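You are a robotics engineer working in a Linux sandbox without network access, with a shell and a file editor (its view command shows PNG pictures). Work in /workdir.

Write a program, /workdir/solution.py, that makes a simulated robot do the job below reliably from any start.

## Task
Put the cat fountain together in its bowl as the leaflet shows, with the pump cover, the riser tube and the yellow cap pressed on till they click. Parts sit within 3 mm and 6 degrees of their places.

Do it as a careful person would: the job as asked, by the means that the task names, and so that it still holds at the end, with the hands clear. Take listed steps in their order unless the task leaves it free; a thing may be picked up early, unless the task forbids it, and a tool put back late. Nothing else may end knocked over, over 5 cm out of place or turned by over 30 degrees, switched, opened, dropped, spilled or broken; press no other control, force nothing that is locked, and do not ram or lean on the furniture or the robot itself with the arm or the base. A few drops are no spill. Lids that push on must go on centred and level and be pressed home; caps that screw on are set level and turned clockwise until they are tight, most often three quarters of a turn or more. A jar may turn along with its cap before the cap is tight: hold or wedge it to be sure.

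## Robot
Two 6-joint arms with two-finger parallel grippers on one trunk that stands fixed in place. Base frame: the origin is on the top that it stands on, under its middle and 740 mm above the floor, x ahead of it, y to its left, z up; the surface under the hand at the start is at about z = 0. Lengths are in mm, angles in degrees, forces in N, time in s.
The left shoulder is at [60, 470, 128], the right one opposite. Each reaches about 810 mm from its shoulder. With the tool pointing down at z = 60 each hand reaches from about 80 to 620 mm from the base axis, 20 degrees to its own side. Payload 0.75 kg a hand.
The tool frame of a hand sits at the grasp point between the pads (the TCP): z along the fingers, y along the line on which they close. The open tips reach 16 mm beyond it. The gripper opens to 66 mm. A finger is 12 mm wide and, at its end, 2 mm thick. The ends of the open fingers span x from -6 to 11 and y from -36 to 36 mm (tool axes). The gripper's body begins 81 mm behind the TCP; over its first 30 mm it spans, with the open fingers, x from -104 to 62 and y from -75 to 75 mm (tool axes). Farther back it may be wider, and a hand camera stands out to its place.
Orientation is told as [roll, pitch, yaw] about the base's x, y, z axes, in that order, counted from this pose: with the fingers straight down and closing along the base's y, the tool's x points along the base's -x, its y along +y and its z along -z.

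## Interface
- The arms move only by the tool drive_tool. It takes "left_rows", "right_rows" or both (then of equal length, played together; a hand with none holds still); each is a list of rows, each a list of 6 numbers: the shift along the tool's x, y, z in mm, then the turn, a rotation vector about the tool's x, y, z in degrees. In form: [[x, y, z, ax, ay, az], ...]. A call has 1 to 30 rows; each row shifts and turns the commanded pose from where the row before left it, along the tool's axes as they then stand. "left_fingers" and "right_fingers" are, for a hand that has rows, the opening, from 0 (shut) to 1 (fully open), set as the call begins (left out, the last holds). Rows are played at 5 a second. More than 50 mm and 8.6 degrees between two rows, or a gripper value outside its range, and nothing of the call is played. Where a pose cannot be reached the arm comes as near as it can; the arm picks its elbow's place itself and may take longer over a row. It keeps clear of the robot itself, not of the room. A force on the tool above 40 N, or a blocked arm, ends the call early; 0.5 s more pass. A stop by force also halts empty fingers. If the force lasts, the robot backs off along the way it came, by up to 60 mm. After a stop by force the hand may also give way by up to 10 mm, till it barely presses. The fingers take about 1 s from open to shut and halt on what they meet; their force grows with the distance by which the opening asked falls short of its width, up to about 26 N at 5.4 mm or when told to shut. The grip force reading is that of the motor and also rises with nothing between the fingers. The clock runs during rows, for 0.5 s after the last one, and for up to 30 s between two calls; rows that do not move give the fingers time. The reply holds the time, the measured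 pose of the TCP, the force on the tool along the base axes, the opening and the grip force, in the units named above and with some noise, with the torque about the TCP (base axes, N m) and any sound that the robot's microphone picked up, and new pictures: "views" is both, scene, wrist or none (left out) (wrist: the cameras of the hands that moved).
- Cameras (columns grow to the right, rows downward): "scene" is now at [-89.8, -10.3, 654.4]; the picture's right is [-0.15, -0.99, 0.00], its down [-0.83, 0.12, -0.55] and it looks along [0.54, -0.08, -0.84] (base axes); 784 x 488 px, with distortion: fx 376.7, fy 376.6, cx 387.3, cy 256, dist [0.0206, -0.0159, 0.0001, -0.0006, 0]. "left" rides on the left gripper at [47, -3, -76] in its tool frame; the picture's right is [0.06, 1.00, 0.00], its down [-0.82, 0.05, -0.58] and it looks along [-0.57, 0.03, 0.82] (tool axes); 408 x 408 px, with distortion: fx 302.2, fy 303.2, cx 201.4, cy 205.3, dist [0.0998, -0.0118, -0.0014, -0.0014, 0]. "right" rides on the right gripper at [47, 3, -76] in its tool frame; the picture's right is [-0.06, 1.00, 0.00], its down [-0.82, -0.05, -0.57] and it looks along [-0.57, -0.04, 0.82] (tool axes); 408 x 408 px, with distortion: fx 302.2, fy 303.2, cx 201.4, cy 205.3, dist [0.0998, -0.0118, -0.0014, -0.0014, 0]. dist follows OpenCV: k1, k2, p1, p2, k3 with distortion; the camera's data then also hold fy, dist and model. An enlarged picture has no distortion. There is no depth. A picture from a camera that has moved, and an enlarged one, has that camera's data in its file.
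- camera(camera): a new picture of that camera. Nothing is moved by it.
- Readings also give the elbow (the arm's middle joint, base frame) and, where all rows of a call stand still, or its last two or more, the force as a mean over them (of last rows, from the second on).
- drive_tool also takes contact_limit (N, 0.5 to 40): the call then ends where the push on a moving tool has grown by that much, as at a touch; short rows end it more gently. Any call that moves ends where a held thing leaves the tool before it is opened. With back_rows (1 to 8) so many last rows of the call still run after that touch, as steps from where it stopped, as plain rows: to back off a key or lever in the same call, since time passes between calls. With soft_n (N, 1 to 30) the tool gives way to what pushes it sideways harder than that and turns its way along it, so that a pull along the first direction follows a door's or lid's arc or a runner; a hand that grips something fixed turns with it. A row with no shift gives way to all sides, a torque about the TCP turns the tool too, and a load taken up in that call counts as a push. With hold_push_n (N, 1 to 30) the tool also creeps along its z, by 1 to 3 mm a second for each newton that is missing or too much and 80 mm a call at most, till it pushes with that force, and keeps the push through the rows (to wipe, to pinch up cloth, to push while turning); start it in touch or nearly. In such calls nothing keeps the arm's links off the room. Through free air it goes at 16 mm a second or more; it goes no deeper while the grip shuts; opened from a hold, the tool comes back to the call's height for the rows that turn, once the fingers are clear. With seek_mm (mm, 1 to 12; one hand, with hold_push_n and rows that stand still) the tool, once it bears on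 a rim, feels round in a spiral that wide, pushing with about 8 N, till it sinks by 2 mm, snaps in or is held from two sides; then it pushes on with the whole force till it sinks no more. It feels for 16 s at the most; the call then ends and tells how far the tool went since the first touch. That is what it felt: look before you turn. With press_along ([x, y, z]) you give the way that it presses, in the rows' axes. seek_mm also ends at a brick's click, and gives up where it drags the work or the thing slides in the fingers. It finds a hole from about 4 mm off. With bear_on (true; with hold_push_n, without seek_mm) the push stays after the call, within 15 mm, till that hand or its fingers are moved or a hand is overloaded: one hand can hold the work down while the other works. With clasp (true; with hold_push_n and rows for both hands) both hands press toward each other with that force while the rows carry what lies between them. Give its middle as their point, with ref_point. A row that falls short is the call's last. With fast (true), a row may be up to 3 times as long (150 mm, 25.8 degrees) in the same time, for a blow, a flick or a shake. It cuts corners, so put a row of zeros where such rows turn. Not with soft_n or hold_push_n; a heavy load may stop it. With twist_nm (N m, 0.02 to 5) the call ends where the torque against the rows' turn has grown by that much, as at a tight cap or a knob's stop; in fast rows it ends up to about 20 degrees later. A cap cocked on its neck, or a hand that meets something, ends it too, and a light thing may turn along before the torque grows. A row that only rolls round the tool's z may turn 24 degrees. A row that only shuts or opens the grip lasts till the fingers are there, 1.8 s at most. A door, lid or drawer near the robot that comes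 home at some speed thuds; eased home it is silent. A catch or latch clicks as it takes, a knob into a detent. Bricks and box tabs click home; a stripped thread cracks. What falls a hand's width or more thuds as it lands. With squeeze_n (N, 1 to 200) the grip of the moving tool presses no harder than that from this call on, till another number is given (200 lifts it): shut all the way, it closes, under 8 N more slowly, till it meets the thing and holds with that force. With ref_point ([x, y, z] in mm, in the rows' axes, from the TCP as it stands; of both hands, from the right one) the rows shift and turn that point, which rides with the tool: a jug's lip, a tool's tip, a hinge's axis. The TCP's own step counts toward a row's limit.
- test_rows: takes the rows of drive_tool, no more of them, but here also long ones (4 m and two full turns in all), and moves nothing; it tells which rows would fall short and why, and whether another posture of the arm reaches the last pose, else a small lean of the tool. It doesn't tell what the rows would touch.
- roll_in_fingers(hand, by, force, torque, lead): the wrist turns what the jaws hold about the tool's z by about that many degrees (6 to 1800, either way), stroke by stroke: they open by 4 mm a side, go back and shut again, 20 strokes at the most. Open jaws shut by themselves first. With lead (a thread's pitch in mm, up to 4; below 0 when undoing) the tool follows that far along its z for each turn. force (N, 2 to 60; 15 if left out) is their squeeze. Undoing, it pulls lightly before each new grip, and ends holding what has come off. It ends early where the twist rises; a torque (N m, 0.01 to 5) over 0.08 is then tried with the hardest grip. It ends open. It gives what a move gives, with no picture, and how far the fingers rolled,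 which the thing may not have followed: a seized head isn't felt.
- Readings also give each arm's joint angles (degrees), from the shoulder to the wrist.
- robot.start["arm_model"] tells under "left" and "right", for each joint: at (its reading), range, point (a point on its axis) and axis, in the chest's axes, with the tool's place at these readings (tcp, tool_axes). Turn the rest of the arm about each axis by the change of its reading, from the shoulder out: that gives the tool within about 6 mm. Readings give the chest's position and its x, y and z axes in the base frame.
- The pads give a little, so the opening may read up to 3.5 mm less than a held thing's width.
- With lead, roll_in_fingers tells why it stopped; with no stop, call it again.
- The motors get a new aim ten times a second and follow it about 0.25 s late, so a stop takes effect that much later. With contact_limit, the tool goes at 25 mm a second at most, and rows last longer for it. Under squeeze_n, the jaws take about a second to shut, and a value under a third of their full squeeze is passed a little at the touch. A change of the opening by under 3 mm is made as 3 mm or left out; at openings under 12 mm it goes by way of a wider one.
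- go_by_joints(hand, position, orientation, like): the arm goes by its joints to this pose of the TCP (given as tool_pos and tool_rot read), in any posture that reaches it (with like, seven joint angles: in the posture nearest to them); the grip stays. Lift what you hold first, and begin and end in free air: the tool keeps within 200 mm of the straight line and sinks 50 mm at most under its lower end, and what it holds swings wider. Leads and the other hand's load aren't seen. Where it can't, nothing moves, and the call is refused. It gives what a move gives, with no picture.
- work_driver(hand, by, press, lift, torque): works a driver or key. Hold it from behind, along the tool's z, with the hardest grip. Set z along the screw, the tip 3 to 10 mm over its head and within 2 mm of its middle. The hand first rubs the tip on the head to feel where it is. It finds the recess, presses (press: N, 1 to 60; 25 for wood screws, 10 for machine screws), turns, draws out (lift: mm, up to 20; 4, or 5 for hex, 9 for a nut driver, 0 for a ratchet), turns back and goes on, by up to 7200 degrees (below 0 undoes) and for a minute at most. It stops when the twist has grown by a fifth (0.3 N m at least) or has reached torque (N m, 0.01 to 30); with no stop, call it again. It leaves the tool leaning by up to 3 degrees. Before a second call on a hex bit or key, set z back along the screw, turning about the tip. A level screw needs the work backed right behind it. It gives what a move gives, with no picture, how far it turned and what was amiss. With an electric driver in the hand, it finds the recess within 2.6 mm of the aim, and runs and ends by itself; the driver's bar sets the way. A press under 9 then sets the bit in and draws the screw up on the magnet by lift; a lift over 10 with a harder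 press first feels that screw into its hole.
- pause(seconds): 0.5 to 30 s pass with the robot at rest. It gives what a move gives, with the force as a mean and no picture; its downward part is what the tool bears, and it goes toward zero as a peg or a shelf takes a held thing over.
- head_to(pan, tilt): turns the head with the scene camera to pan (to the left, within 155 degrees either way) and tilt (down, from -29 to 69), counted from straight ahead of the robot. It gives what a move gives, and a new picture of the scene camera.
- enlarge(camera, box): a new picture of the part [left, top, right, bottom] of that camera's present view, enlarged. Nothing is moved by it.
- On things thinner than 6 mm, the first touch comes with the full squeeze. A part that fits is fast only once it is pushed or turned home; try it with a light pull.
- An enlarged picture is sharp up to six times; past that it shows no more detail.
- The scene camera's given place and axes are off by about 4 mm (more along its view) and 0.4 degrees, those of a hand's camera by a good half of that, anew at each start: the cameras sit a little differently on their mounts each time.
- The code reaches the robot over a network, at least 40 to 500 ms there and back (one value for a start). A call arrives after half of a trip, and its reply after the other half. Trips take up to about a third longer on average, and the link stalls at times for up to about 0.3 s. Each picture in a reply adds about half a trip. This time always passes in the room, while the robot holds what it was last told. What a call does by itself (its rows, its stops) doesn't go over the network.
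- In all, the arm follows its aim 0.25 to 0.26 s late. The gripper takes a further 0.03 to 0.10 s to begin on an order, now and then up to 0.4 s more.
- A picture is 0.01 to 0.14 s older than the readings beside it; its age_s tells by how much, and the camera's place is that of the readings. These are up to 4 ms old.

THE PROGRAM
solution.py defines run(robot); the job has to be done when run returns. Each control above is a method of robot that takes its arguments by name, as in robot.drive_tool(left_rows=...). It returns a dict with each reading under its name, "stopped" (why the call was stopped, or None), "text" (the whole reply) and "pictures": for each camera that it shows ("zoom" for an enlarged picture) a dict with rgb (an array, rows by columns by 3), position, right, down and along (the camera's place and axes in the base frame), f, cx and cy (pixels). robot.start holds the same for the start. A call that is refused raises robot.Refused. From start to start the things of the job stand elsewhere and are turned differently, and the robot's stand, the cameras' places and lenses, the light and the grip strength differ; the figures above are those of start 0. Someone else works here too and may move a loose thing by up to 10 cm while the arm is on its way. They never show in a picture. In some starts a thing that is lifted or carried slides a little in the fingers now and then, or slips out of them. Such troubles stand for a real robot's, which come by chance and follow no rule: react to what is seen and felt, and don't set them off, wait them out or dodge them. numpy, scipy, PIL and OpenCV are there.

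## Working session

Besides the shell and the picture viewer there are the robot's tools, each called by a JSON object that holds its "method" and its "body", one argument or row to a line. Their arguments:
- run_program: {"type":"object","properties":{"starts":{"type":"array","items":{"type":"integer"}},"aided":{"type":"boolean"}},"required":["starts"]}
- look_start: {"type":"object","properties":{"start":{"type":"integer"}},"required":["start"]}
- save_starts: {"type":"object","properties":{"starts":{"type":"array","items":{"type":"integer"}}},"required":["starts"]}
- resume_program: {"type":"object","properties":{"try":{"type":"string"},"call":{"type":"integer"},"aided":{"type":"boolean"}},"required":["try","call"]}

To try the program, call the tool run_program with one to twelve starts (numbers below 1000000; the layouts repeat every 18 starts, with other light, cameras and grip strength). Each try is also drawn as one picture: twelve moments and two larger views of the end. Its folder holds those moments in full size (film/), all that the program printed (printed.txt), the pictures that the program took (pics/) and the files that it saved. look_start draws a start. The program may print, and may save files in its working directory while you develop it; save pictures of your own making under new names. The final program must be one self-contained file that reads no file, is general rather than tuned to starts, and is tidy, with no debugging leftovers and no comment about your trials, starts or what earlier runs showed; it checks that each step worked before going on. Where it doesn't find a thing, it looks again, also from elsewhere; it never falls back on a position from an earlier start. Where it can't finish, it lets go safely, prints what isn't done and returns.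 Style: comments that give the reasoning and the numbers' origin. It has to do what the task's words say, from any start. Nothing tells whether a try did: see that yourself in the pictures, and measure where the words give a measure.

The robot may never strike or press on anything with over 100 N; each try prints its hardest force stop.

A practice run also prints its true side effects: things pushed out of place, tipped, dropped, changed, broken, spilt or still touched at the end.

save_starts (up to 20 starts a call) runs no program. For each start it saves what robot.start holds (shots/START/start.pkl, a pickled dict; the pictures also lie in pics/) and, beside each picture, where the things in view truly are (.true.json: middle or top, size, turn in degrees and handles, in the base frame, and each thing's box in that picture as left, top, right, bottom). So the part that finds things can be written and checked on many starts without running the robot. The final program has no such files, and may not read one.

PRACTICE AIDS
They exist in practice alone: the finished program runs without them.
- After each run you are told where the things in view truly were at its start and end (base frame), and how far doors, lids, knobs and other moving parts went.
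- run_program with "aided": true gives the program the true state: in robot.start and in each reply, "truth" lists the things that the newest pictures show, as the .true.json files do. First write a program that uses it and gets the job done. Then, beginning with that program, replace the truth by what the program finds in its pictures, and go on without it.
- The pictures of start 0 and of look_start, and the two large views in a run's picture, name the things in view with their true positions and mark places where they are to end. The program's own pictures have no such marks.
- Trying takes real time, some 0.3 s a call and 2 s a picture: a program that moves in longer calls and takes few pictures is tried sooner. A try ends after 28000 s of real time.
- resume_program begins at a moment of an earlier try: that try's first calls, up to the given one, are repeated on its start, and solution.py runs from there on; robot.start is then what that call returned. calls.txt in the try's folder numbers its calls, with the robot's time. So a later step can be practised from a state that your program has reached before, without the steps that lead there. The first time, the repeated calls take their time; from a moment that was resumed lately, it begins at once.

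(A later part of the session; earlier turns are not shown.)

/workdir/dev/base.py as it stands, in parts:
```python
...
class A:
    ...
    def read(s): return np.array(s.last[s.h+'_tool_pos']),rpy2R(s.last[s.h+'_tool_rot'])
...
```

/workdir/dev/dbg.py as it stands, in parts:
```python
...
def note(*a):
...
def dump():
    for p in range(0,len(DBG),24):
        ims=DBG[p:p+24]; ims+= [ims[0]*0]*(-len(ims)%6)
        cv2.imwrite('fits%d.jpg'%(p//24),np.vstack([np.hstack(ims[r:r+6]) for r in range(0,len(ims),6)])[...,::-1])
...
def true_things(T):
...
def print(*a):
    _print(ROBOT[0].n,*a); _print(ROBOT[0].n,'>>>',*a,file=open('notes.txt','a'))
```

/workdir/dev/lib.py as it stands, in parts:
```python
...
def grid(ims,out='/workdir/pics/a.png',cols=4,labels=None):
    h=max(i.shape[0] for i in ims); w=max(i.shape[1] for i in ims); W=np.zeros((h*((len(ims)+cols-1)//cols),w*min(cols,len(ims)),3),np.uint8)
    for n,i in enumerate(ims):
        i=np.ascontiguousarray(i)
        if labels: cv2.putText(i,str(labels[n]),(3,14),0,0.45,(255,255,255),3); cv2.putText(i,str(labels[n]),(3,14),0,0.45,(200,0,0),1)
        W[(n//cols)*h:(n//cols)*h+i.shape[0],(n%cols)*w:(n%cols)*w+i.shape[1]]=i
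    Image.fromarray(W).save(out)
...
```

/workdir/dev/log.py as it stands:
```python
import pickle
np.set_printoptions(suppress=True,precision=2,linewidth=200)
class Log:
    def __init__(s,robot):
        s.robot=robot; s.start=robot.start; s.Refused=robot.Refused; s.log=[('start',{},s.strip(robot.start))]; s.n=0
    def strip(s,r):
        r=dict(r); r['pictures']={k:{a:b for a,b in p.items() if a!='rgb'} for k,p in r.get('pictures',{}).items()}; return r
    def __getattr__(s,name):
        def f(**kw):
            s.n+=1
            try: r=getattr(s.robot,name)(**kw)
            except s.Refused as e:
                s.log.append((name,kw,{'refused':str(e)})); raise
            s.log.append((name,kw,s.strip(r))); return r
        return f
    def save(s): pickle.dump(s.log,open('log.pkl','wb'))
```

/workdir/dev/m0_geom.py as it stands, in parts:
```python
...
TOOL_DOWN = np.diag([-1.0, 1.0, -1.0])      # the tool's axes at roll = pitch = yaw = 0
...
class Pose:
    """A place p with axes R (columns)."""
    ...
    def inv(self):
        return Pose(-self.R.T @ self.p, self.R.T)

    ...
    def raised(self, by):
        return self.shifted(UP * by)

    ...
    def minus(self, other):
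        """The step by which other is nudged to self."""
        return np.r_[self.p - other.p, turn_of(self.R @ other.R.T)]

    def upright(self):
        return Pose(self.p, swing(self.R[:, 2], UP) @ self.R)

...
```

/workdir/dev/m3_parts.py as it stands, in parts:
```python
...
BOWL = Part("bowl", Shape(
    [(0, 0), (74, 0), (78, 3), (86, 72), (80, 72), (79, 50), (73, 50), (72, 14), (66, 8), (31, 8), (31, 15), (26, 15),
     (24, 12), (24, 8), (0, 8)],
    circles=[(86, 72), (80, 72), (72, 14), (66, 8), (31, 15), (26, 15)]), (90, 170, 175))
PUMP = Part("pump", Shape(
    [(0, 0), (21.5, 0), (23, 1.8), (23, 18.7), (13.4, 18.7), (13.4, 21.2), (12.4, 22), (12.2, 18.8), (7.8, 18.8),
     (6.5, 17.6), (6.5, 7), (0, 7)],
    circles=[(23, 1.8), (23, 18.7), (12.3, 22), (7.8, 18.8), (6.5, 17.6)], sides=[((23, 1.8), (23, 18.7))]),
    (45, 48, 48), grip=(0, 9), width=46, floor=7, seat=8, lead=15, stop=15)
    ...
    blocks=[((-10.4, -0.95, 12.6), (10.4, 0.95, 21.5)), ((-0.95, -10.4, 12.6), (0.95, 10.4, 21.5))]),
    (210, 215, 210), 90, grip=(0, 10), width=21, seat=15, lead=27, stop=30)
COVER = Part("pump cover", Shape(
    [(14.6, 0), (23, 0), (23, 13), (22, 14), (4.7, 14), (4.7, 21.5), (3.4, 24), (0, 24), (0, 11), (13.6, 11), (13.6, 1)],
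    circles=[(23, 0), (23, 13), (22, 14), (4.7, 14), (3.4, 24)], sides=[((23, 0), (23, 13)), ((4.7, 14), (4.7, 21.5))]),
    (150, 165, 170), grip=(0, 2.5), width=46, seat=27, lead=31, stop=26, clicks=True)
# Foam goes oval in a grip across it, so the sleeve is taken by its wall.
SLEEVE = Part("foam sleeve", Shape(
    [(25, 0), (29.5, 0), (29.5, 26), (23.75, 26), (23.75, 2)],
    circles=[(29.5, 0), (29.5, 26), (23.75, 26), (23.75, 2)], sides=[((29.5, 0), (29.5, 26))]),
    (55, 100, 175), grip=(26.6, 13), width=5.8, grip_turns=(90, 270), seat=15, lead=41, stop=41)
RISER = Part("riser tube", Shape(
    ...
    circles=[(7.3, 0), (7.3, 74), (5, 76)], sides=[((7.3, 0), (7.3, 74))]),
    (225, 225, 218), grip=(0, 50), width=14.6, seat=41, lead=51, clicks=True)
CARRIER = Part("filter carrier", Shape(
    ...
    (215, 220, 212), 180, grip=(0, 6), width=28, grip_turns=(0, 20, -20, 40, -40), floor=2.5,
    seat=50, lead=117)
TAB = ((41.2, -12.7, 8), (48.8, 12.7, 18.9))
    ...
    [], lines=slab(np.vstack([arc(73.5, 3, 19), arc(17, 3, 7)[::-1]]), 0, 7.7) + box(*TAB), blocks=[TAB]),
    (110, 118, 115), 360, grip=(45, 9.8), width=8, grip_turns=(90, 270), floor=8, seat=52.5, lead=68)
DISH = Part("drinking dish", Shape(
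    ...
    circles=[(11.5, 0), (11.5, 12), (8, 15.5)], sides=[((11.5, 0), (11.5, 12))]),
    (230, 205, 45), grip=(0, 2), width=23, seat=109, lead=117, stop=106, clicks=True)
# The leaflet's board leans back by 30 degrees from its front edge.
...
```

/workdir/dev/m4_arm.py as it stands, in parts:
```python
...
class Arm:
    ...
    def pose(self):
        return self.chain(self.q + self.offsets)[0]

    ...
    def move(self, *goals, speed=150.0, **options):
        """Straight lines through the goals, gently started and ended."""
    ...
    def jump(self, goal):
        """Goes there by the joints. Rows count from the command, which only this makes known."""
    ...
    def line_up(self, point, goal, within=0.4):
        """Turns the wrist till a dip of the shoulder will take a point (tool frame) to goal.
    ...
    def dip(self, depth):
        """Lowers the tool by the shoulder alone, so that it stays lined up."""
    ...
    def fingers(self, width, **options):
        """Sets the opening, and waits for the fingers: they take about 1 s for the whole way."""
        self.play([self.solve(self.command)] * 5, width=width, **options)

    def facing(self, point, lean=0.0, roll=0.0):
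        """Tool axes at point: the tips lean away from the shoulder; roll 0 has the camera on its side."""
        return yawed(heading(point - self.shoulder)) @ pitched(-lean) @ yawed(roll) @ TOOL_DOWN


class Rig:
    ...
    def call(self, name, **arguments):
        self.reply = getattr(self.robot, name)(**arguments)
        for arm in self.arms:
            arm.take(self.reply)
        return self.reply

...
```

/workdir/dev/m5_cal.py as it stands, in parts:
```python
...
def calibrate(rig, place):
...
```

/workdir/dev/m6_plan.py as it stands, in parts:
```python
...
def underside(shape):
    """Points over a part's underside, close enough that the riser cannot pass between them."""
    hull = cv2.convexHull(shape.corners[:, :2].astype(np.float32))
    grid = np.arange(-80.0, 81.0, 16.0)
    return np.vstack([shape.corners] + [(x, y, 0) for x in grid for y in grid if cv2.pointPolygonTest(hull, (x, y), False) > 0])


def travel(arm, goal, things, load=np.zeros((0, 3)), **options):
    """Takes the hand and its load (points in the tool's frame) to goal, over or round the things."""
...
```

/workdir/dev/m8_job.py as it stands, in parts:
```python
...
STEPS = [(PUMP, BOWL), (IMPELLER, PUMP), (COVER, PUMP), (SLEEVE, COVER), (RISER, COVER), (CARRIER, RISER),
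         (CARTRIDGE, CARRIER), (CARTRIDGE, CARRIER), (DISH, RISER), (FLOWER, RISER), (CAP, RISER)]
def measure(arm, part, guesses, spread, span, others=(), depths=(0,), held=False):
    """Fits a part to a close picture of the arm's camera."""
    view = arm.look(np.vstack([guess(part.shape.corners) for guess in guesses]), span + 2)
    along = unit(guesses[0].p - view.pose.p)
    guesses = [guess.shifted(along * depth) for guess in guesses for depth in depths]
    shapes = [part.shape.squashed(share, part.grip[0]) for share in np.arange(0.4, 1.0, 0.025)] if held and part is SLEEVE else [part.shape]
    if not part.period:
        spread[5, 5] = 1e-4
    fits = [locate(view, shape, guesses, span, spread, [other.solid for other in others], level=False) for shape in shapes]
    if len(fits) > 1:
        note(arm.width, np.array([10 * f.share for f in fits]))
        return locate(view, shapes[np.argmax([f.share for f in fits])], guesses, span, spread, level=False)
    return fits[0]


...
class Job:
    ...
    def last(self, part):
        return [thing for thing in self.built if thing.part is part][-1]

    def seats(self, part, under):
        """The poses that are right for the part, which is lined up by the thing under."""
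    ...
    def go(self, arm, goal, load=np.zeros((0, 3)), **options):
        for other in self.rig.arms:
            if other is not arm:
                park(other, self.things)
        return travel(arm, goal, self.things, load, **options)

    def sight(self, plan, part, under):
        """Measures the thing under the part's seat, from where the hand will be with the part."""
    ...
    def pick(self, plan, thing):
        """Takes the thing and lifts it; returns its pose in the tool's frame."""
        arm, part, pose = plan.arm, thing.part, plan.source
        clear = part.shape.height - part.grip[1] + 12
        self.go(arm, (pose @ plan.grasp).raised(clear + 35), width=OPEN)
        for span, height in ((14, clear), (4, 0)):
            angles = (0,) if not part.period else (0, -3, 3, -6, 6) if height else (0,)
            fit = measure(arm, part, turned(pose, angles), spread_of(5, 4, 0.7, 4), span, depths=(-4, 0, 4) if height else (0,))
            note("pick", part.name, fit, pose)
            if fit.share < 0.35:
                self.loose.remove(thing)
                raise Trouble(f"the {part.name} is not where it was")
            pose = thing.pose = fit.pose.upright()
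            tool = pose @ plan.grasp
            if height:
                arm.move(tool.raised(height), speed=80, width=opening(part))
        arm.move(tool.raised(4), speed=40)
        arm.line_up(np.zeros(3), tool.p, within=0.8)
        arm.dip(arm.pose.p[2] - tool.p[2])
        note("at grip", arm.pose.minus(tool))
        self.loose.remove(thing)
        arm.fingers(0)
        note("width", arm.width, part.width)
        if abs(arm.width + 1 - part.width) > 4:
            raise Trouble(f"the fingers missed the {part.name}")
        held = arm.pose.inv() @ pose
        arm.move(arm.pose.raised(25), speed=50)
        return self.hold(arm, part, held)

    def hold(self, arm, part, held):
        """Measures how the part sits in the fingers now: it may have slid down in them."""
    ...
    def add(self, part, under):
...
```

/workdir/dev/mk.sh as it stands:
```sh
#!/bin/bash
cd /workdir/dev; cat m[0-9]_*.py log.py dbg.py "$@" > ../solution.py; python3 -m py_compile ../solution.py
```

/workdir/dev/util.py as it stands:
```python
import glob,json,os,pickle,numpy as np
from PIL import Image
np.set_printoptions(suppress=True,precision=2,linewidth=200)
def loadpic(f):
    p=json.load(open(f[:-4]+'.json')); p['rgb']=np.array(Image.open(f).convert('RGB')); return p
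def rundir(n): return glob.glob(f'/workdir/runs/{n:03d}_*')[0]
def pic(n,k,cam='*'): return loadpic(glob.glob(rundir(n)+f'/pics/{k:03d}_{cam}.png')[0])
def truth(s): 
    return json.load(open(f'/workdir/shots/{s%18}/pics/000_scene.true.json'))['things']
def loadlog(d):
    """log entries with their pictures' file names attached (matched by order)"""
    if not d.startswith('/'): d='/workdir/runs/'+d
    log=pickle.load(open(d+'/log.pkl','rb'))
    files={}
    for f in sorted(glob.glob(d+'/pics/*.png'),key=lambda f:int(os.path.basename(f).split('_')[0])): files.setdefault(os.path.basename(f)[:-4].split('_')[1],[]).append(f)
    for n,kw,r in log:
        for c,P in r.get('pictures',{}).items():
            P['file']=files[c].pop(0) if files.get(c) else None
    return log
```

View /workdir/pics/a.png

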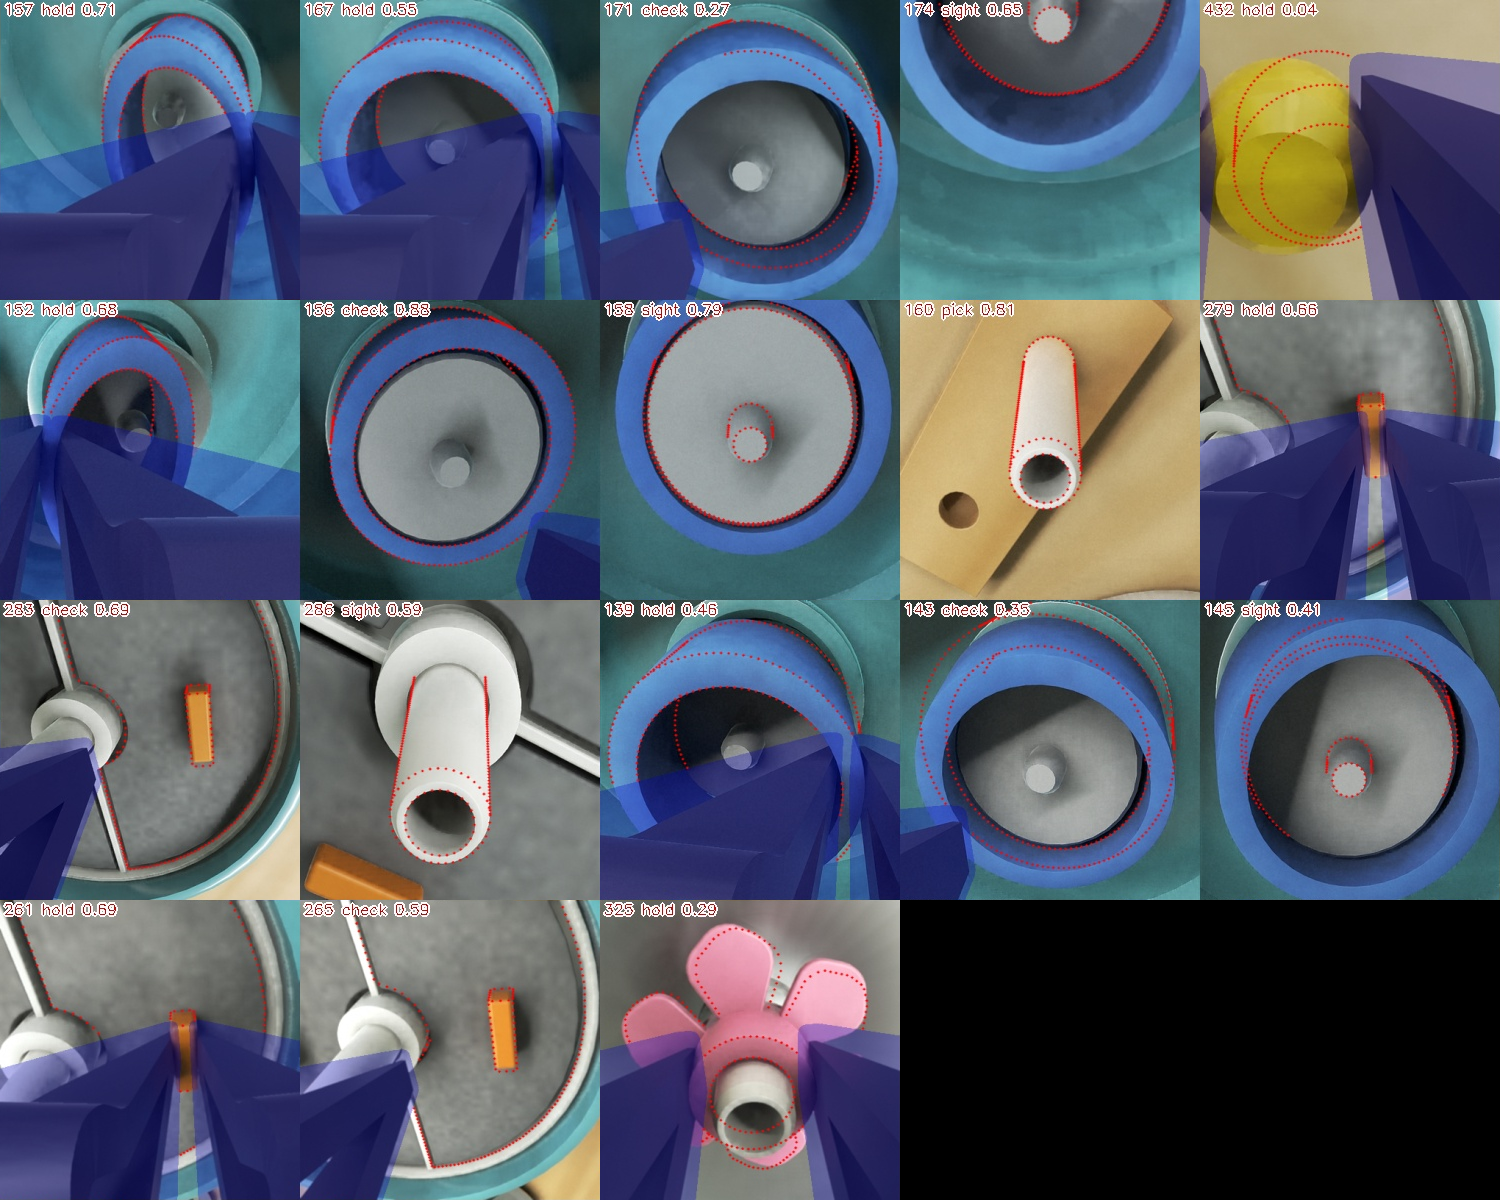

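```bash
cd /workdir/dev; python3 - <<'EOF'
from util import *
for d,a,b,nm in (('020_start0',136,260,'foam sleeve'),('020_start1',128,190,'foam sleeve'),('020_start2',128,210,'foam sleeve'),('015_start0',30,100,'foam sleeve'),('020_start0',428,434,'bubbler cap'),('020_start1',270,290,'filter cartridge'),('020_start1',205,290,'filter carrier'),('020_start2',320,326,'fountain flower')):
    log=pickle.load(open('/workdir/runs/'+d+'/log.pkl','rb')); print(d,nm)
    for k,(n,kw,r) in list(enumerate(log))[a:b]:
        for t in r.get('truth',[]) if r.get('pictures') else []:
            if t['name']==nm: print('  ',k,t['centre'],t['size'],t['yaw'],t['tilt'],t['foot_top_z'])
EOF
```

```text
020_start0 foam sleeve
   136 [184.0, -106.0, 13.0] [59.0, 59.0, 26.0] -62.0 0 [0.0, 26.0]
   138 [184.0, -106.0, 13.0] [59.0, 59.0, 26.0] -62.0 0 [0.0, 26.0]
   154 [184.0, -106.0, 39.0] [59.0, 59.0, 26.0] -62.0 0 [26.0, 52.0]
   157 [369.0, -75.0, 73.0] [59.0, 59.0, 26.0] -75.0 1 [59.0, 86.0]
   167 [367.0, -73.0, 51.0] [59.0, 59.0, 26.0] -77.0 6 [34.0, 68.0]
   171 [366.0, -71.0, 44.0] [59.0, 59.0, 26.0] -79.0 15 [21.0, 67.0]
   174 [366.0, -71.0, 44.0] [59.0, 59.0, 26.0] -79.0 15 [21.0, 67.0]
   176 [366.0, -71.0, 44.0] [59.0, 59.0, 26.0] -79.0 15 [21.0, 67.0]
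   178 [366.0, -71.0, 44.0] [59.0, 59.0, 26.0] -79.0 15 [21.0, 67.0]
   184 [366.0, -71.0, 44.0] [59.0, 59.0, 26.0] -79.0 15 [21.0, 67.0]
   186 [366.0, -71.0, 44.0] [59.0, 59.0, 26.0] -79.0 15 [21.0, 67.0]
   202 [367.0, -72.0, 44.0] [59.0, 59.0, 26.0] -79.0 14 [22.0, 66.0]
   210 [366.0, -71.0, 44.0] [59.0, 59.0, 26.0] -79.0 15 [21.0, 67.0]
   212 [366.0, -71.0, 44.0] [59.0, 59.0, 26.0] -79.0 15 [21.0, 67.0]
   214 [366.0, -71.0, 44.0] [59.0, 59.0, 26.0] -79.0 15 [21.0, 67.0]
   216 [366.0, -71.0, 44.0] [59.0, 59.0, 26.0] -79.0 15 [21.0, 67.0]
   225 [366.0, -71.0, 44.0] [59.0, 59.0, 26.0] -79.0 15 [21.0, 67.0]
   228 [366.0, -71.0, 44.0] [59.0, 59.0, 26.0] -79.0 15 [21.0, 67.0]
   244 [368.0, -73.0, 28.0] [59.0, 59.0, 26.0] -79.0 0 [15.0, 41.0]
   248 [368.0, -73.0, 28.0] [59.0, 59.0, 26.0] -79.0 0 [15.0, 41.0]
   252 [368.0, -73.0, 28.0] [59.0, 59.0, 26.0] -79.0 0 [15.0, 41.0]
   256 [368.0, -73.0, 28.0] [59.0, 59.0, 26.0] -79.0 0 [15.0, 41.0]
   258 [368.0, -73.0, 28.0] [59.0, 59.0, 26.0] -79.0 0 [15.0, 41.0]
020_start1 foam sleeve
   129 [2.0, 129.0, 13.0] [59.0, 59.0, 26.0] -44.0 0 [0.0, 26.0]
   135 [2.0, 130.0, 38.0] [59.0, 59.0, 26.0] -43.0 0 [25.0, 51.0]
   138 [331.0, -13.0, 71.0] [59.0, 59.0, 26.0] -29.0 1 [57.0, 84.0]
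   152 [332.0, -15.0, 53.0] [59.0, 59.0, 26.0] -29.0 2 [39.0, 66.0]
   156 [332.0, -13.0, 28.0] [59.0, 59.0, 26.0] -26.0 0 [15.0, 41.0]
   158 [332.0, -13.0, 28.0] [59.0, 59.0, 26.0] -26.0 0 [15.0, 41.0]
   160 [332.0, -13.0, 28.0] [59.0, 59.0, 26.0] -26.0 0 [15.0, 41.0]
   162 [332.0, -13.0, 28.0] [59.0, 59.0, 26.0] -26.0 0 [15.0, 41.0]
   167 [332.0, -13.0, 28.0] [59.0, 59.0, 26.0] -26.0 0 [15.0, 41.0]
   170 [332.0, -13.0, 28.0] [59.0, 59.0, 26.0] -26.0 0 [15.0, 41.0]
   179 [332.0, -13.0, 28.0] [59.0, 59.0, 26.0] -26.0 0 [15.0, 41.0]
   187 [332.0, -13.0, 28.0] [59.0, 59.0, 26.0] -26.0 0 [15.0, 41.0]
   189 [332.0, -13.0, 28.0] [59.0, 59.0, 26.0] -26.0 0 [15.0, 41.0]
020_start2 foam sleeve
   131 [37.0, 212.0, 37.0] [59.0, 59.0, 26.0] -107.0 0 [24.0, 50.0]
   134 [237.0, -45.0, 75.0] [59.0, 59.0, 26.0] -46.0 1 [61.0, 89.0]
   139 [238.0, -48.0, 51.0] [59.0, 59.0, 26.0] -45.0 6 [35.0, 67.0]
   143 [238.0, -47.0, 38.0] [59.0, 59.0, 26.0] -45.0 9 [18.0, 57.0]
   145 [238.0, -47.0, 38.0] [59.0, 59.0, 26.0] -45.0 9 [18.0, 57.0]
   147 [238.0, -47.0, 38.0] [59.0, 59.0, 26.0] -45.0 9 [18.0, 57.0]
   149 [238.0, -47.0, 38.0] [59.0, 59.0, 26.0] -45.0 9 [18.0, 57.0]
   155 [238.0, -47.0, 38.0] [59.0, 59.0, 26.0] -45.0 9 [18.0, 57.0]
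   157 [238.0, -47.0, 38.0] [59.0, 59.0, 26.0] -45.0 9 [18.0, 57.0]
   163 [236.0, -47.0, 28.0] [59.0, 59.0, 26.0] -46.0 0 [15.0, 41.0]
   173 [236.0, -47.0, 28.0] [59.0, 59.0, 26.0] -46.0 0 [15.0, 41.0]
   175 [236.0, -47.0, 28.0] [59.0, 59.0, 26.0] -46.0 0 [15.0, 41.0]
   177 [236.0, -47.0, 28.0] [59.0, 59.0, 26.0] -46.0 0 [15.0, 41.0]
   179 [236.0, -47.0, 28.0] [59.0, 59.0, 26.0] -46.0 0 [15.0, 41.0]
   186 [236.0, -47.0, 28.0] [59.0, 59.0, 26.0] -46.0 0 [15.0, 41.0]
   189 [236.0, -47.0, 28.0] [59.0, 59.0, 26.0] -46.0 0 [15.0, 41.0]
   198 [236.0, -46.0, 28.0] [59.0, 59.0, 26.0] -46.0 0 [15.0, 41.0]
   202 [236.0, -46.0, 28.0] [59.0, 59.0, 26.0] -46.0 0 [15.0, 41.0]
   206 [236.0, -46.0, 28.0] [59.0, 59.0, 26.0] -46.0 0 [15.0, 41.0]
015_start0 foam sleeve
   34 [183.0, -106.0, 37.0] [59.0, 59.0, 26.0] -62.0 0 [24.0, 50.0]
   39 [184.0, -104.0, 13.0] [59.0, 59.0, 26.0] -62.0 0 [0.0, 26.0]
   41 [184.0, -104.0, 13.0] [59.0, 59.0, 26.0] -62.0 0 [0.0, 26.0]
   49 [185.0, -104.0, 38.0] [59.0, 59.0, 26.0] -62.0 0 [25.0, 51.0]
   54 [184.0, -105.0, 13.0] [59.0, 59.0, 26.0] -62.0 0 [0.0, 26.0]
   56 [184.0, -105.0, 13.0] [59.0, 59.0, 26.0] -62.0 0 [0.0, 26.0]
   65 [184.0, -104.0, 38.0] [59.0, 59.0, 26.0] -62.0 0 [24.0, 51.0]
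   70 [184.0, -105.0, 13.0] [59.0, 59.0, 26.0] -63.0 0 [0.0, 26.0]
   72 [184.0, -105.0, 13.0] [59.0, 59.0, 26.0] -63.0 0 [0.0, 26.0]
   78 [184.0, -105.0, 38.0] [59.0, 59.0, 26.0] -63.0 0 [25.0, 51.0]
   83 [184.0, -104.0, 13.0] [59.0, 59.0, 26.0] -63.0 0 [0.0, 26.0]
   85 [184.0, -104.0, 13.0] [59.0, 59.0, 26.0] -63.0 0 [0.0, 26.0]
   93 [184.0, -105.0, 38.0] [59.0, 59.0, 26.0] -63.0 0 [25.0, 52.0]
   98 [184.0, -104.0, 13.0] [59.0, 59.0, 26.0] -63.0 0 [0.0, 26.0]
020_start0 bubbler cap
   432 [234.0, 31.0, 35.0] [23.0, 23.0, 16.0] 87.0 0 [27.0, 43.0]
020_start1 filter cartridge
   273 [298.0, -33.0, 93.0] [147.0, 70.0, 19.0] 120.0 1 [81.0, 104.0]
   273 [365.0, 8.0, 57.0] [147.0, 70.0, 19.0] -59.0 0 [47.0, 66.0]
   279 [298.0, -32.0, 57.0] [147.0, 70.0, 19.0] 120.0 0 [47.0, 66.0]
   279 [365.0, 8.0, 57.0] [147.0, 70.0, 19.0] -59.0 0 [47.0, 66.0]
   283 [299.0, -32.0, 57.0] [147.0, 70.0, 19.0] 120.0 0 [47.0, 66.0]
   283 [366.0, 8.0, 57.0] [147.0, 70.0, 19.0] -59.0 0 [47.0, 66.0]
   286 [299.0, -32.0, 57.0] [147.0, 70.0, 19.0] 120.0 0 [47.0, 66.0]
   286 [366.0, 8.0, 57.0] [147.0, 70.0, 19.0] -59.0 0 [47.0, 66.0]
   288 [299.0, -32.0, 57.0] [147.0, 70.0, 19.0] 120.0 0 [47.0, 66.0]
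   288 [366.0, 8.0, 57.0] [147.0, 70.0, 19.0] -59.0 0 [47.0, 66.0]
020_start1 filter carrier
   212 [332.0, -12.0, 57.0] [158.0, 158.0, 22.0] 121.0 0 [46.0, 69.0]
   216 [332.0, -12.0, 55.0] [158.0, 158.0, 22.0] 121.0 0 [44.0, 66.0]
   220 [331.0, -13.0, 55.0] [158.0, 158.0, 22.0] 120.0 0 [44.0, 66.0]
   223 [331.0, -13.0, 55.0] [158.0, 158.0, 22.0] 120.0 0 [44.0, 66.0]
   225 [331.0, -13.0, 55.0] [158.0, 158.0, 22.0] 120.0 0 [44.0, 66.0]
   231 [331.0, -13.0, 55.0] [158.0, 158.0, 22.0] 120.0 0 [44.0, 66.0]
   234 [331.0, -13.0, 55.0] [158.0, 158.0, 22.0] 120.0 0 [44.0, 66.0]
   247 [331.0, -13.0, 55.0] [158.0, 158.0, 22.0] 120.0 0 [44.0, 66.0]
   251 [330.0, -13.0, 55.0] [158.0, 158.0, 22.0] 121.0 0 [44.0, 66.0]
   257 [332.0, -13.0, 55.0] [158.0, 158.0, 22.0] 121.0 0 [44.0, 66.0]
   261 [332.0, -13.0, 55.0] [158.0, 158.0, 22.0] 121.0 0 [44.0, 66.0]
   263 [332.0, -13.0, 55.0] [158.0, 158.0, 22.0] 121.0 0 [44.0, 66.0]
   269 [332.0, -13.0, 55.0] [158.0, 158.0, 22.0] 121.0 0 [44.0, 66.0]
   273 [332.0, -13.0, 55.0] [158.0, 158.0, 22.0] 121.0 0 [44.0, 66.0]
   279 [332.0, -13.0, 55.0] [158.0, 158.0, 22.0] 121.0 0 [44.0, 66.0]
   283 [333.0, -12.0, 55.0] [158.0, 158.0, 22.0] 121.0 0 [44.0, 66.0]
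   286 [333.0, -12.0, 55.0] [158.0, 158.0, 22.0] 121.0 0 [44.0, 66.0]
   288 [333.0, -12.0, 55.0] [158.0, 158.0, 22.0] 121.0 0 [44.0, 66.0]
020_start2 fountain flower
   325 [236.0, -48.0, 97.0] [55.0, 49.0, 18.0] -156.0 1 [88.0, 107.0]
```

```bash
cd /workdir/dev; python3 - <<'EOF'
s=open('m3_parts.py').read()
s=s.replace("seat=15, lead=27, stop=30)","seat=14.5, lead=27, stop=30)").replace("seat=27, lead=31, stop=26","seat=26.4, lead=31, stop=26").replace("seat=15, lead=41, stop=41","seat=15, lead=40.4, stop=41")
s=s.replace("seat=41, lead=51","seat=40.4, lead=50.4").replace("seat=50, lead=117","seat=44, lead=116.4").replace("seat=52.5, lead=68","seat=46.7, lead=60").replace("lead=117","lead=116.4").replace("seat=109,","seat=108.3,").replace("(79, 50), (73, 50)","(79, 44), (73, 44)")
open('m3_parts.py','w').write(s)
s=open('m8_job.py').read()
s=s.replace("        held = arm.pose.inv() @ pose\n","        held = arm.pose.inv() @ pose\n        held.p[1] -= held([part.grip[0], 0, part.grip[1]])[1]\n")
s=s.replace("        return travel(arm, goal, self.things, load, **options)","        travel(arm, goal, self.things, load, **options)\n        arm.jump(goal)")
s=s.replace("        note(arm.width, np.array([10 * f.share for f in fits]))\n","")
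open('m8_job.py','w').write(s)
EOF
cat > e11.py <<'EOF'


def tr(rig,arm,name):
    T=rig.robot.camera(camera=arm.hand)['truth']; return [(t['centre'],t['tilt']) for t in T if t['name']==name]
def run(robot):
    robot=ROBOT[0]=Log(robot)
    try:
        job=Job(robot); rig=job.rig
        for a in rig.arms: a.jump(Pose(a.shoulder+[240,0,110],TOOL_DOWN))
        T=true_things(rig.call('head_to',pan=0,tilt=55)['truth'])
        job.built=[t for t in T if t.part is BOWL]; job.loose=[t for t in T if t.part is not BOWL]
        job.built[0].pose=Pose(calibrate(rig,job.built[0].pose.p+[3,-3,0]))
        for part,under in STEPS[:1]+STEPS[2:3]: job.add(part,under)
        part=SLEEVE; thing=[t for t in job.loose if t.part is SLEEVE][0]
        plan=job.plan(thing,job.seats(SLEEVE,job.last(COVER)),70); arm=plan.arm
        seat=job.sight(plan,part,job.last(COVER)); held=job.pick(plan,thing); lead=part.lead-part.seat
        job.go(arm,(seat@held.inv()).raised(lead+20),held(underside(part.shape)))
        print('cover',tr(rig,arm,'pump cover'),seat.p)
        for k in range(14):
            if k==7: arm.fingers(0,squeeze_n=4)
            held=job.hold(arm,part,held); tool=seat@held.inv()
            arm.move(tool.raised(lead+3),speed=30)
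            miss=arm.line_up(held.p,seat([0,0,lead]))
            arm.dip((arm.pose@held).p[2]-seat.p[2]-lead+4)
            print(k,round(miss,1),(arm.pose@held).minus(seat.raised(lead)).round(1),arm.force,arm.width,tr(rig,arm,'foam sleeve'))
            arm.move(arm.pose.raised(12),speed=30)
    except Trouble as t: print('END',t)
    finally: robot.save(); dump()
EOF
./mk.sh e11.py
```

```text
(no output)
```

{"method": "run_program", "body": {
  "starts": [1],
  "aided": true
}}

```text
start 1: the program ran to its end; ended at 477 s after 263 calls; force stops 0; side effects: cf sleeve is still touched; picture: runs/021_start1/film.png
truly, at the start (base frame, mm): fountain bowl middle [331.0, -12.0, 36.0], turned -88.0 degrees; fountain pump middle [64.0, -137.0, 11.0], turned -38.0 degrees; impeller middle [195.0, 31.0, 11.0], turned -134.0 degrees; foam sleeve middle [2.0, 129.0, 13.0], turned -44.0 degrees; filter carrier middle [365.0, 180.0, 11.0], turned 86.0 degrees; filter cartridge middle [440.0, -404.0, 10.0], turned -58.0 degrees; filter cartridge middle [370.0, 385.0, 10.0], turned -73.0 degrees; drinking dish middle [365.0, -205.0, 11.0], turned -90.0 degrees; fountain flower middle [83.0, -333.0, 9.0], turned 150.0 degrees; pump cover middle [194.0, -211.0, 12.0], turned 69.0 degrees; riser tube middle [220.0, 264.0, 50.0], turned -80.0 degrees; bubbler cap middle [275.0, 443.0, 8.0], turned 27.0 degrees; drying holder middle [224.0, 238.0, 14.0], turned -80.0 degrees; leaflet middle [626.0, -78.0, 133.0], turned -91.0 degrees
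truly, at the end (base frame, mm): fountain bowl middle [331.0, -12.0, 36.0], turned -88.0 degrees; fountain pump middle [331.0, -12.0, 19.0], turned -88.0 degrees; impeller middle [195.0, 31.0, 11.0], turned -134.0 degrees; foam sleeve middle [331.0, -14.0, 62.0], turned -32.0 degrees; filter carrier middle [365.0, 180.0, 11.0], turned 86.0 degrees; filter cartridge middle [440.0, -404.0, 10.0], turned -58.0 degrees; filter cartridge middle [370.0, 385.0, 10.0], turned -73.0 degrees; drinking dish middle [365.0, -205.0, 11.0], turned -90.0 degrees; fountain flower middle [83.0, -333.0, 9.0], turned 150.0 degrees; pump cover middle [331.0, -12.0, 38.0], turned 63.0 degrees; riser tube middle [220.0, 264.0, 50.0], turned -80.0 degrees; bubbler cap middle [275.0, 443.0, 8.0], turned 27.0 degrees; drying holder middle [224.0, 238.0, 14.0], turned -80.0 degrees; leaflet middle [626.0, -78.0, 133.0], turned -91.0 degrees
127 cover [([331.0, -13.0, 38.0], 0)] [328.07 -14.55  14.79]
140 0 0.6 [-0.1 -0.9  0.2  0.   0.4  0.2] [0.2 0.8 3.9] 2.9 [([331.0, -15.0, 53.0], 0)]
151 1 0.7 [-0.4 -0.3  0.1  0.1  0.4 -0.1] [0.2 1.1 4.4] 2.9 [([331.0, -14.0, 53.0], 1)]
165 2 0.2 [ 1.1 -0.3  1.  -0.  -0.1  0. ] [-2.2  1.5  3.5] 2.5 [([331.0, -14.0, 53.0], 0)]
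172 3 0.4 [ 0.7 -0.1  0.5  0.1  0.2  0.2] [0.1 1.1 4.9] 2.9 [([331.0, -14.0, 53.0], 0)]
189 4 1.3 [ 0.7 -0.6  0.7  0.   0.1  0.2] [-1.3  1.7  4.7] 2.5 [([331.0, -14.0, 53.0], 0)]
199 5 0.2 [-0.2 -1.9  0.5 -0.4  0.3  0.2] [-0.6  1.3  3.7] 2.9 [([330.0, -16.0, 53.0], 0)]
205 6 0.3 [ 0.7 -0.9  0.7 -0.2 -0.1  0. ] [-1.9  3.7  4.7] 2.5 [([331.0, -15.0, 53.0], 0)]
212 7 0.1 [ 0.7 -1.3 -0.5 -0.2 -0.3 -0. ] [-1.6  1.9  2.3] 4.7 [([332.0, -15.0, 53.0], 2)]
219 8 0.2 [ 1.1 -0.4 -2.4  0.3 -0.5 -0.3] [-1.9  2.8  1.7] 4.7 [([331.0, -14.0, 53.0], 1)]
225 9 0.4 [ 1.3 -1.9  0.5 -0.6 -0.4  0.2] [ 1.  -0.3  2.6] 4.7 [([332.0, -15.0, 53.0], 1)]
236 10 0.1 [ 0.9 -0.9  0.8 -0.2 -0.4  0.2] [-1.   3.2  1.8] 4.7 [([331.0, -15.0, 53.0], 1)]
249 11 0.1 [ 0.5 -0.3  0.1 -0.1 -0.3  0.2] [-1.2  2.2  1. ] 4.7 [([331.0, -14.0, 53.0], 2)]
257 12 0.3 [-0.3 -1.8 -1.1 -0.3  0.   0. ] [-0.3  0.5  2.5] 5.0 [([330.0, -15.0, 53.0], 3)]
262 13 0.4 [-0.8  1.1 -1.2  0.3 -0.   0.1] [-3.3  3.4  2.3] 5.4 [([330.0, -13.0, 53.0], 3)]
```

```bash
cd /workdir/dev; cat > e11.py <<'EOF'


def tr(rig,arm,name):
    T=rig.robot.camera(camera=arm.hand)['truth']; return [(t['centre'],t['tilt']) for t in T if t['name']==name]
def run(robot):
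    robot=ROBOT[0]=Log(robot)
    try:
        job=Job(robot); rig=job.rig
        for a in rig.arms: a.jump(Pose(a.shoulder+[240,0,110],TOOL_DOWN))
        T=true_things(rig.call('head_to',pan=0,tilt=55)['truth'])
        job.built=[t for t in T if t.part is BOWL]; job.loose=[t for t in T if t.part is not BOWL]
        job.built[0].pose=Pose(calibrate(rig,job.built[0].pose.p+[3,-3,0]))
        part=SLEEVE; thing=[t for t in job.loose if t.part is SLEEVE][0]; pump=[t for t in job.loose if t.part is PUMP][0]
        plan=job.plan(thing,job.seats(SLEEVE,job.built[0]),70); arm=plan.arm
        held=job.pick(plan,thing)
        for d in (60,48,42,36,28,20):
            R=arm.facing(pump.pose.p)@held.R
            seat=Pose(pump.pose.p+R[:,0]*d,R).upright(); seat.p[2]=0
            tool=seat@held.inv()
            job.go(arm,tool.raised(35),held(underside(part.shape)))
            arm.move(tool.raised(23),speed=20); arm.dip(10)
            print(d,(arm.pose@held).minus(seat).round(1),arm.force,arm.width,tr(rig,arm,'foam sleeve'),tr(rig,arm,'fountain pump'))
            arm.move(arm.pose.raised(20),speed=30)
    except Trouble as t: print('END',t)
    finally: robot.save(); dump()
EOF
./mk.sh e11.py
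```

```text
(no output)
```

{"method": "run_program", "body": {
  "starts": [0],
  "aided": true
}}

```text
start 0: the program ran to its end; ended at 167 s after 76 calls; force stops 0; side effects: cf sleeve is still touched; picture: runs/022_start0/film.png
truly, at the start (base frame, mm): fountain bowl middle [368.0, -74.0, 36.0], turned -87.0 degrees; fountain pump middle [241.0, -288.0, 11.0], turned -16.0 degrees; impeller middle [191.0, -210.0, 11.0], turned 10.0 degrees; foam sleeve middle [184.0, -106.0, 13.0], turned -62.0 degrees; filter carrier middle [437.0, 135.0, 11.0], turned 111.0 degrees; filter cartridge middle [481.0, -553.0, 10.0], turned 11.0 degrees; filter cartridge middle [372.0, 339.0, 10.0], turned -84.0 degrees; drinking dish middle [426.0, -290.0, 11.0], turned -99.0 degrees; fountain flower middle [261.0, -509.0, 9.0], turned -154.0 degrees; pump cover middle [277.0, -393.0, 12.0], turned 56.0 degrees; riser tube middle [271.0, 227.0, 50.0], turned -82.0 degrees; bubbler cap middle [227.0, 34.0, 8.0], turned 86.0 degrees; drying holder middle [275.0, 202.0, 14.0], turned -82.0 degrees; leaflet middle [672.0, -25.0, 133.0], turned -94.0 degrees
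truly, at the end (base frame, mm): fountain bowl middle [368.0, -74.0, 36.0], turned -87.0 degrees; fountain pump middle [241.0, -289.0, 11.0], turned -16.0 degrees; impeller middle [191.0, -207.0, 12.0], turned 9.0 degrees; foam sleeve middle [229.0, -274.0, 50.0], turned -94.0 degrees; filter carrier middle [437.0, 135.0, 11.0], turned 111.0 degrees; filter cartridge middle [481.0, -553.0, 10.0], turned 11.0 degrees; filter cartridge middle [372.0, 339.0, 10.0], turned -84.0 degrees; drinking dish middle [426.0, -290.0, 11.0], turned -99.0 degrees; fountain flower middle [261.0, -509.0, 9.0], turned -154.0 degrees; pump cover middle [277.0, -393.0, 12.0], turned 56.0 degrees; riser tube middle [271.0, 227.0, 50.0], turned -82.0 degrees; bubbler cap middle [227.0, 34.0, 8.0], turned 86.0 degrees; drying holder middle [275.0, 202.0, 14.0], turned -82.0 degrees
40 60 [-1.6 -3.6 13.8 -1.8  0.8  0.1] [-0.5 -1.2  0.6] 2.6 [([200.0, -250.0, 27.0], 2)] [([241.0, -288.0, 11.0], 0)]
47 48 [-1.7 -3.4 12.9 -1.9  1.1  0.1] [-0.3 -1.7 -0.4] 2.6 [([209.0, -258.0, 26.0], 3)] [([241.0, -288.0, 11.0], 0)]
54 42 [-2.  -3.8 13.5 -1.8  1.2 -0.2] [-0.3 -1.8  0.9] 2.6 [([213.0, -263.0, 27.0], 2)] [([241.0, -288.0, 11.0], 0)]
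61 36 [-3.  -4.8 13.3 -1.7  1.   0.1] [-0.9 -1.5  0.5] 2.6 [([217.0, -268.0, 27.0], 2)] [([241.0, -288.0, 11.0], 0)]
68 28 [-1.7 -1.7 15.2 -1.3  1.   0.1] [-1.2 -1.8  6.6] 2.9 [([223.0, -271.0, 30.0], 4)] [([241.0, -289.0, 11.0], 0)]
75 20 [-1.9  0.9 15.9 -0.9  0.9  0.3] [-1.7  1.7 10.4] 3.8 [([229.0, -273.0, 34.0], 9)] [([241.0, -290.0, 11.0], 0)]
```

```bash
cd /workdir/dev; python3 - <<'EOF'
from lib import *
ims=[cv2.resize(np.array(Image.open(f'/workdir/shots/{s}/pics/000_scene.png').convert('RGB')),(392,244),interpolation=cv2.INTER_AREA) for s in range(18)]
grid(ims,cols=4,labels=list(range(18)))
EOF
```

```text
(no output)
```

View /workdir/pics/a.png

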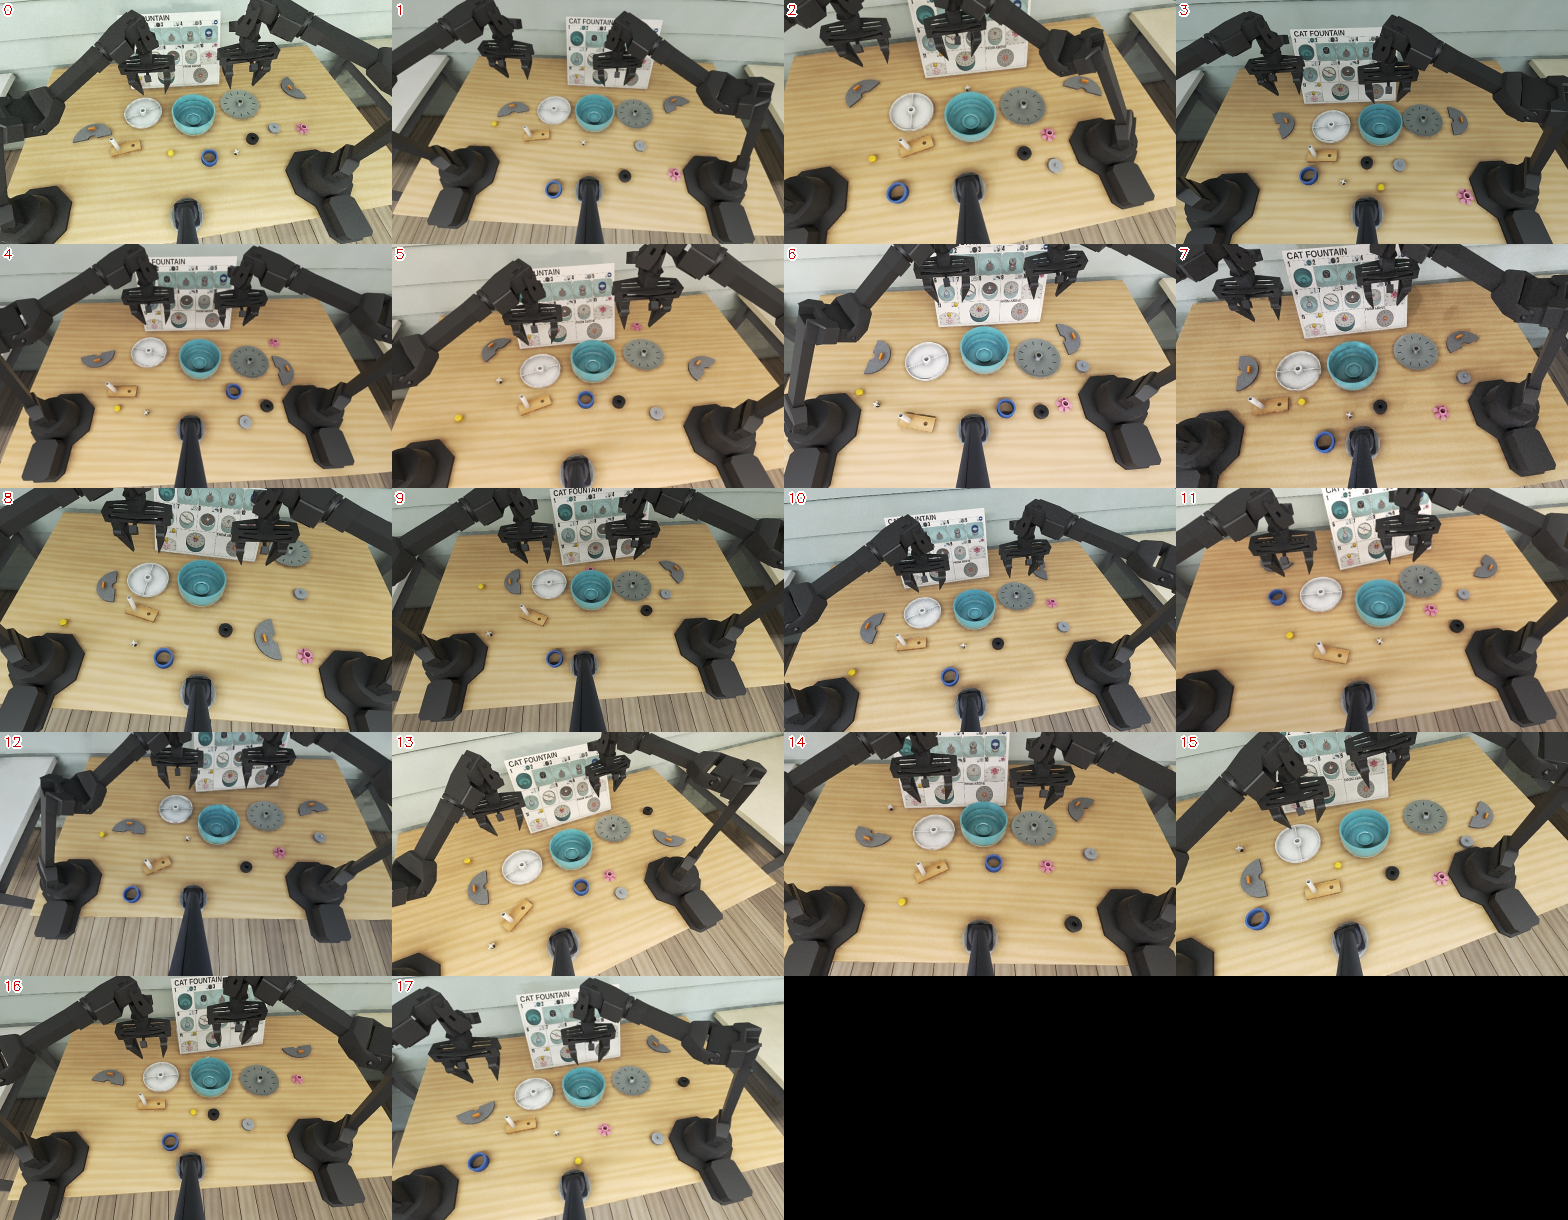

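{"method": "save_starts", "body": {
  "starts": [18,19,20,21,22,23,24,25,26,27,28,29,30,31,32,33,34,35]
}}

```text
shots/18: start.pkl, pics/000_scene.true.json, pics/000_right.true.json, pics/000_left.true.json
shots/19: start.pkl, pics/000_scene.true.json, pics/000_right.true.json, pics/000_left.true.json
shots/20: start.pkl, pics/000_scene.true.json, pics/000_right.true.json, pics/000_left.true.json
shots/21: start.pkl, pics/000_scene.true.json, pics/000_right.true.json, pics/000_left.true.json
shots/22: start.pkl, pics/000_scene.true.json, pics/000_right.true.json, pics/000_left.true.json
shots/23: start.pkl, pics/000_scene.true.json, pics/000_right.true.json, pics/000_left.true.json
shots/24: start.pkl, pics/000_scene.true.json, pics/000_right.true.json, pics/000_left.true.json
shots/25: start.pkl, pics/000_scene.true.json, pics/000_right.true.json, pics/000_left.true.json
shots/26: start.pkl, pics/000_scene.true.json, pics/000_right.true.json, pics/000_left.true.json
shots/27: start.pkl, pics/000_scene.true.json, pics/000_right.true.json, pics/000_left.true.json
shots/28: start.pkl, pics/000_scene.true.json, pics/000_right.true.json, pics/000_left.true.json
shots/29: start.pkl, pics/000_scene.true.json, pics/000_right.true.json, pics/000_left.true.json
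shots/30: start.pkl, pics/000_scene.true.json, pics/000_right.true.json, pics/000_left.true.json
shots/31: start.pkl, pics/000_scene.true.json, pics/000_right.true.json, pics/000_left.true.json
shots/32: start.pkl, pics/000_scene.true.json, pics/000_right.true.json, pics/000_left.true.json
shots/33: start.pkl, pics/000_scene.true.json, pics/000_right.true.json, pics/000_left.true.json
shots/34: start.pkl, pics/000_scene.true.json, pics/000_right.true.json, pics/000_left.true.json
shots/35: start.pkl, pics/000_scene.true.json, pics/000_right.true.json, pics/000_left.true.json
```

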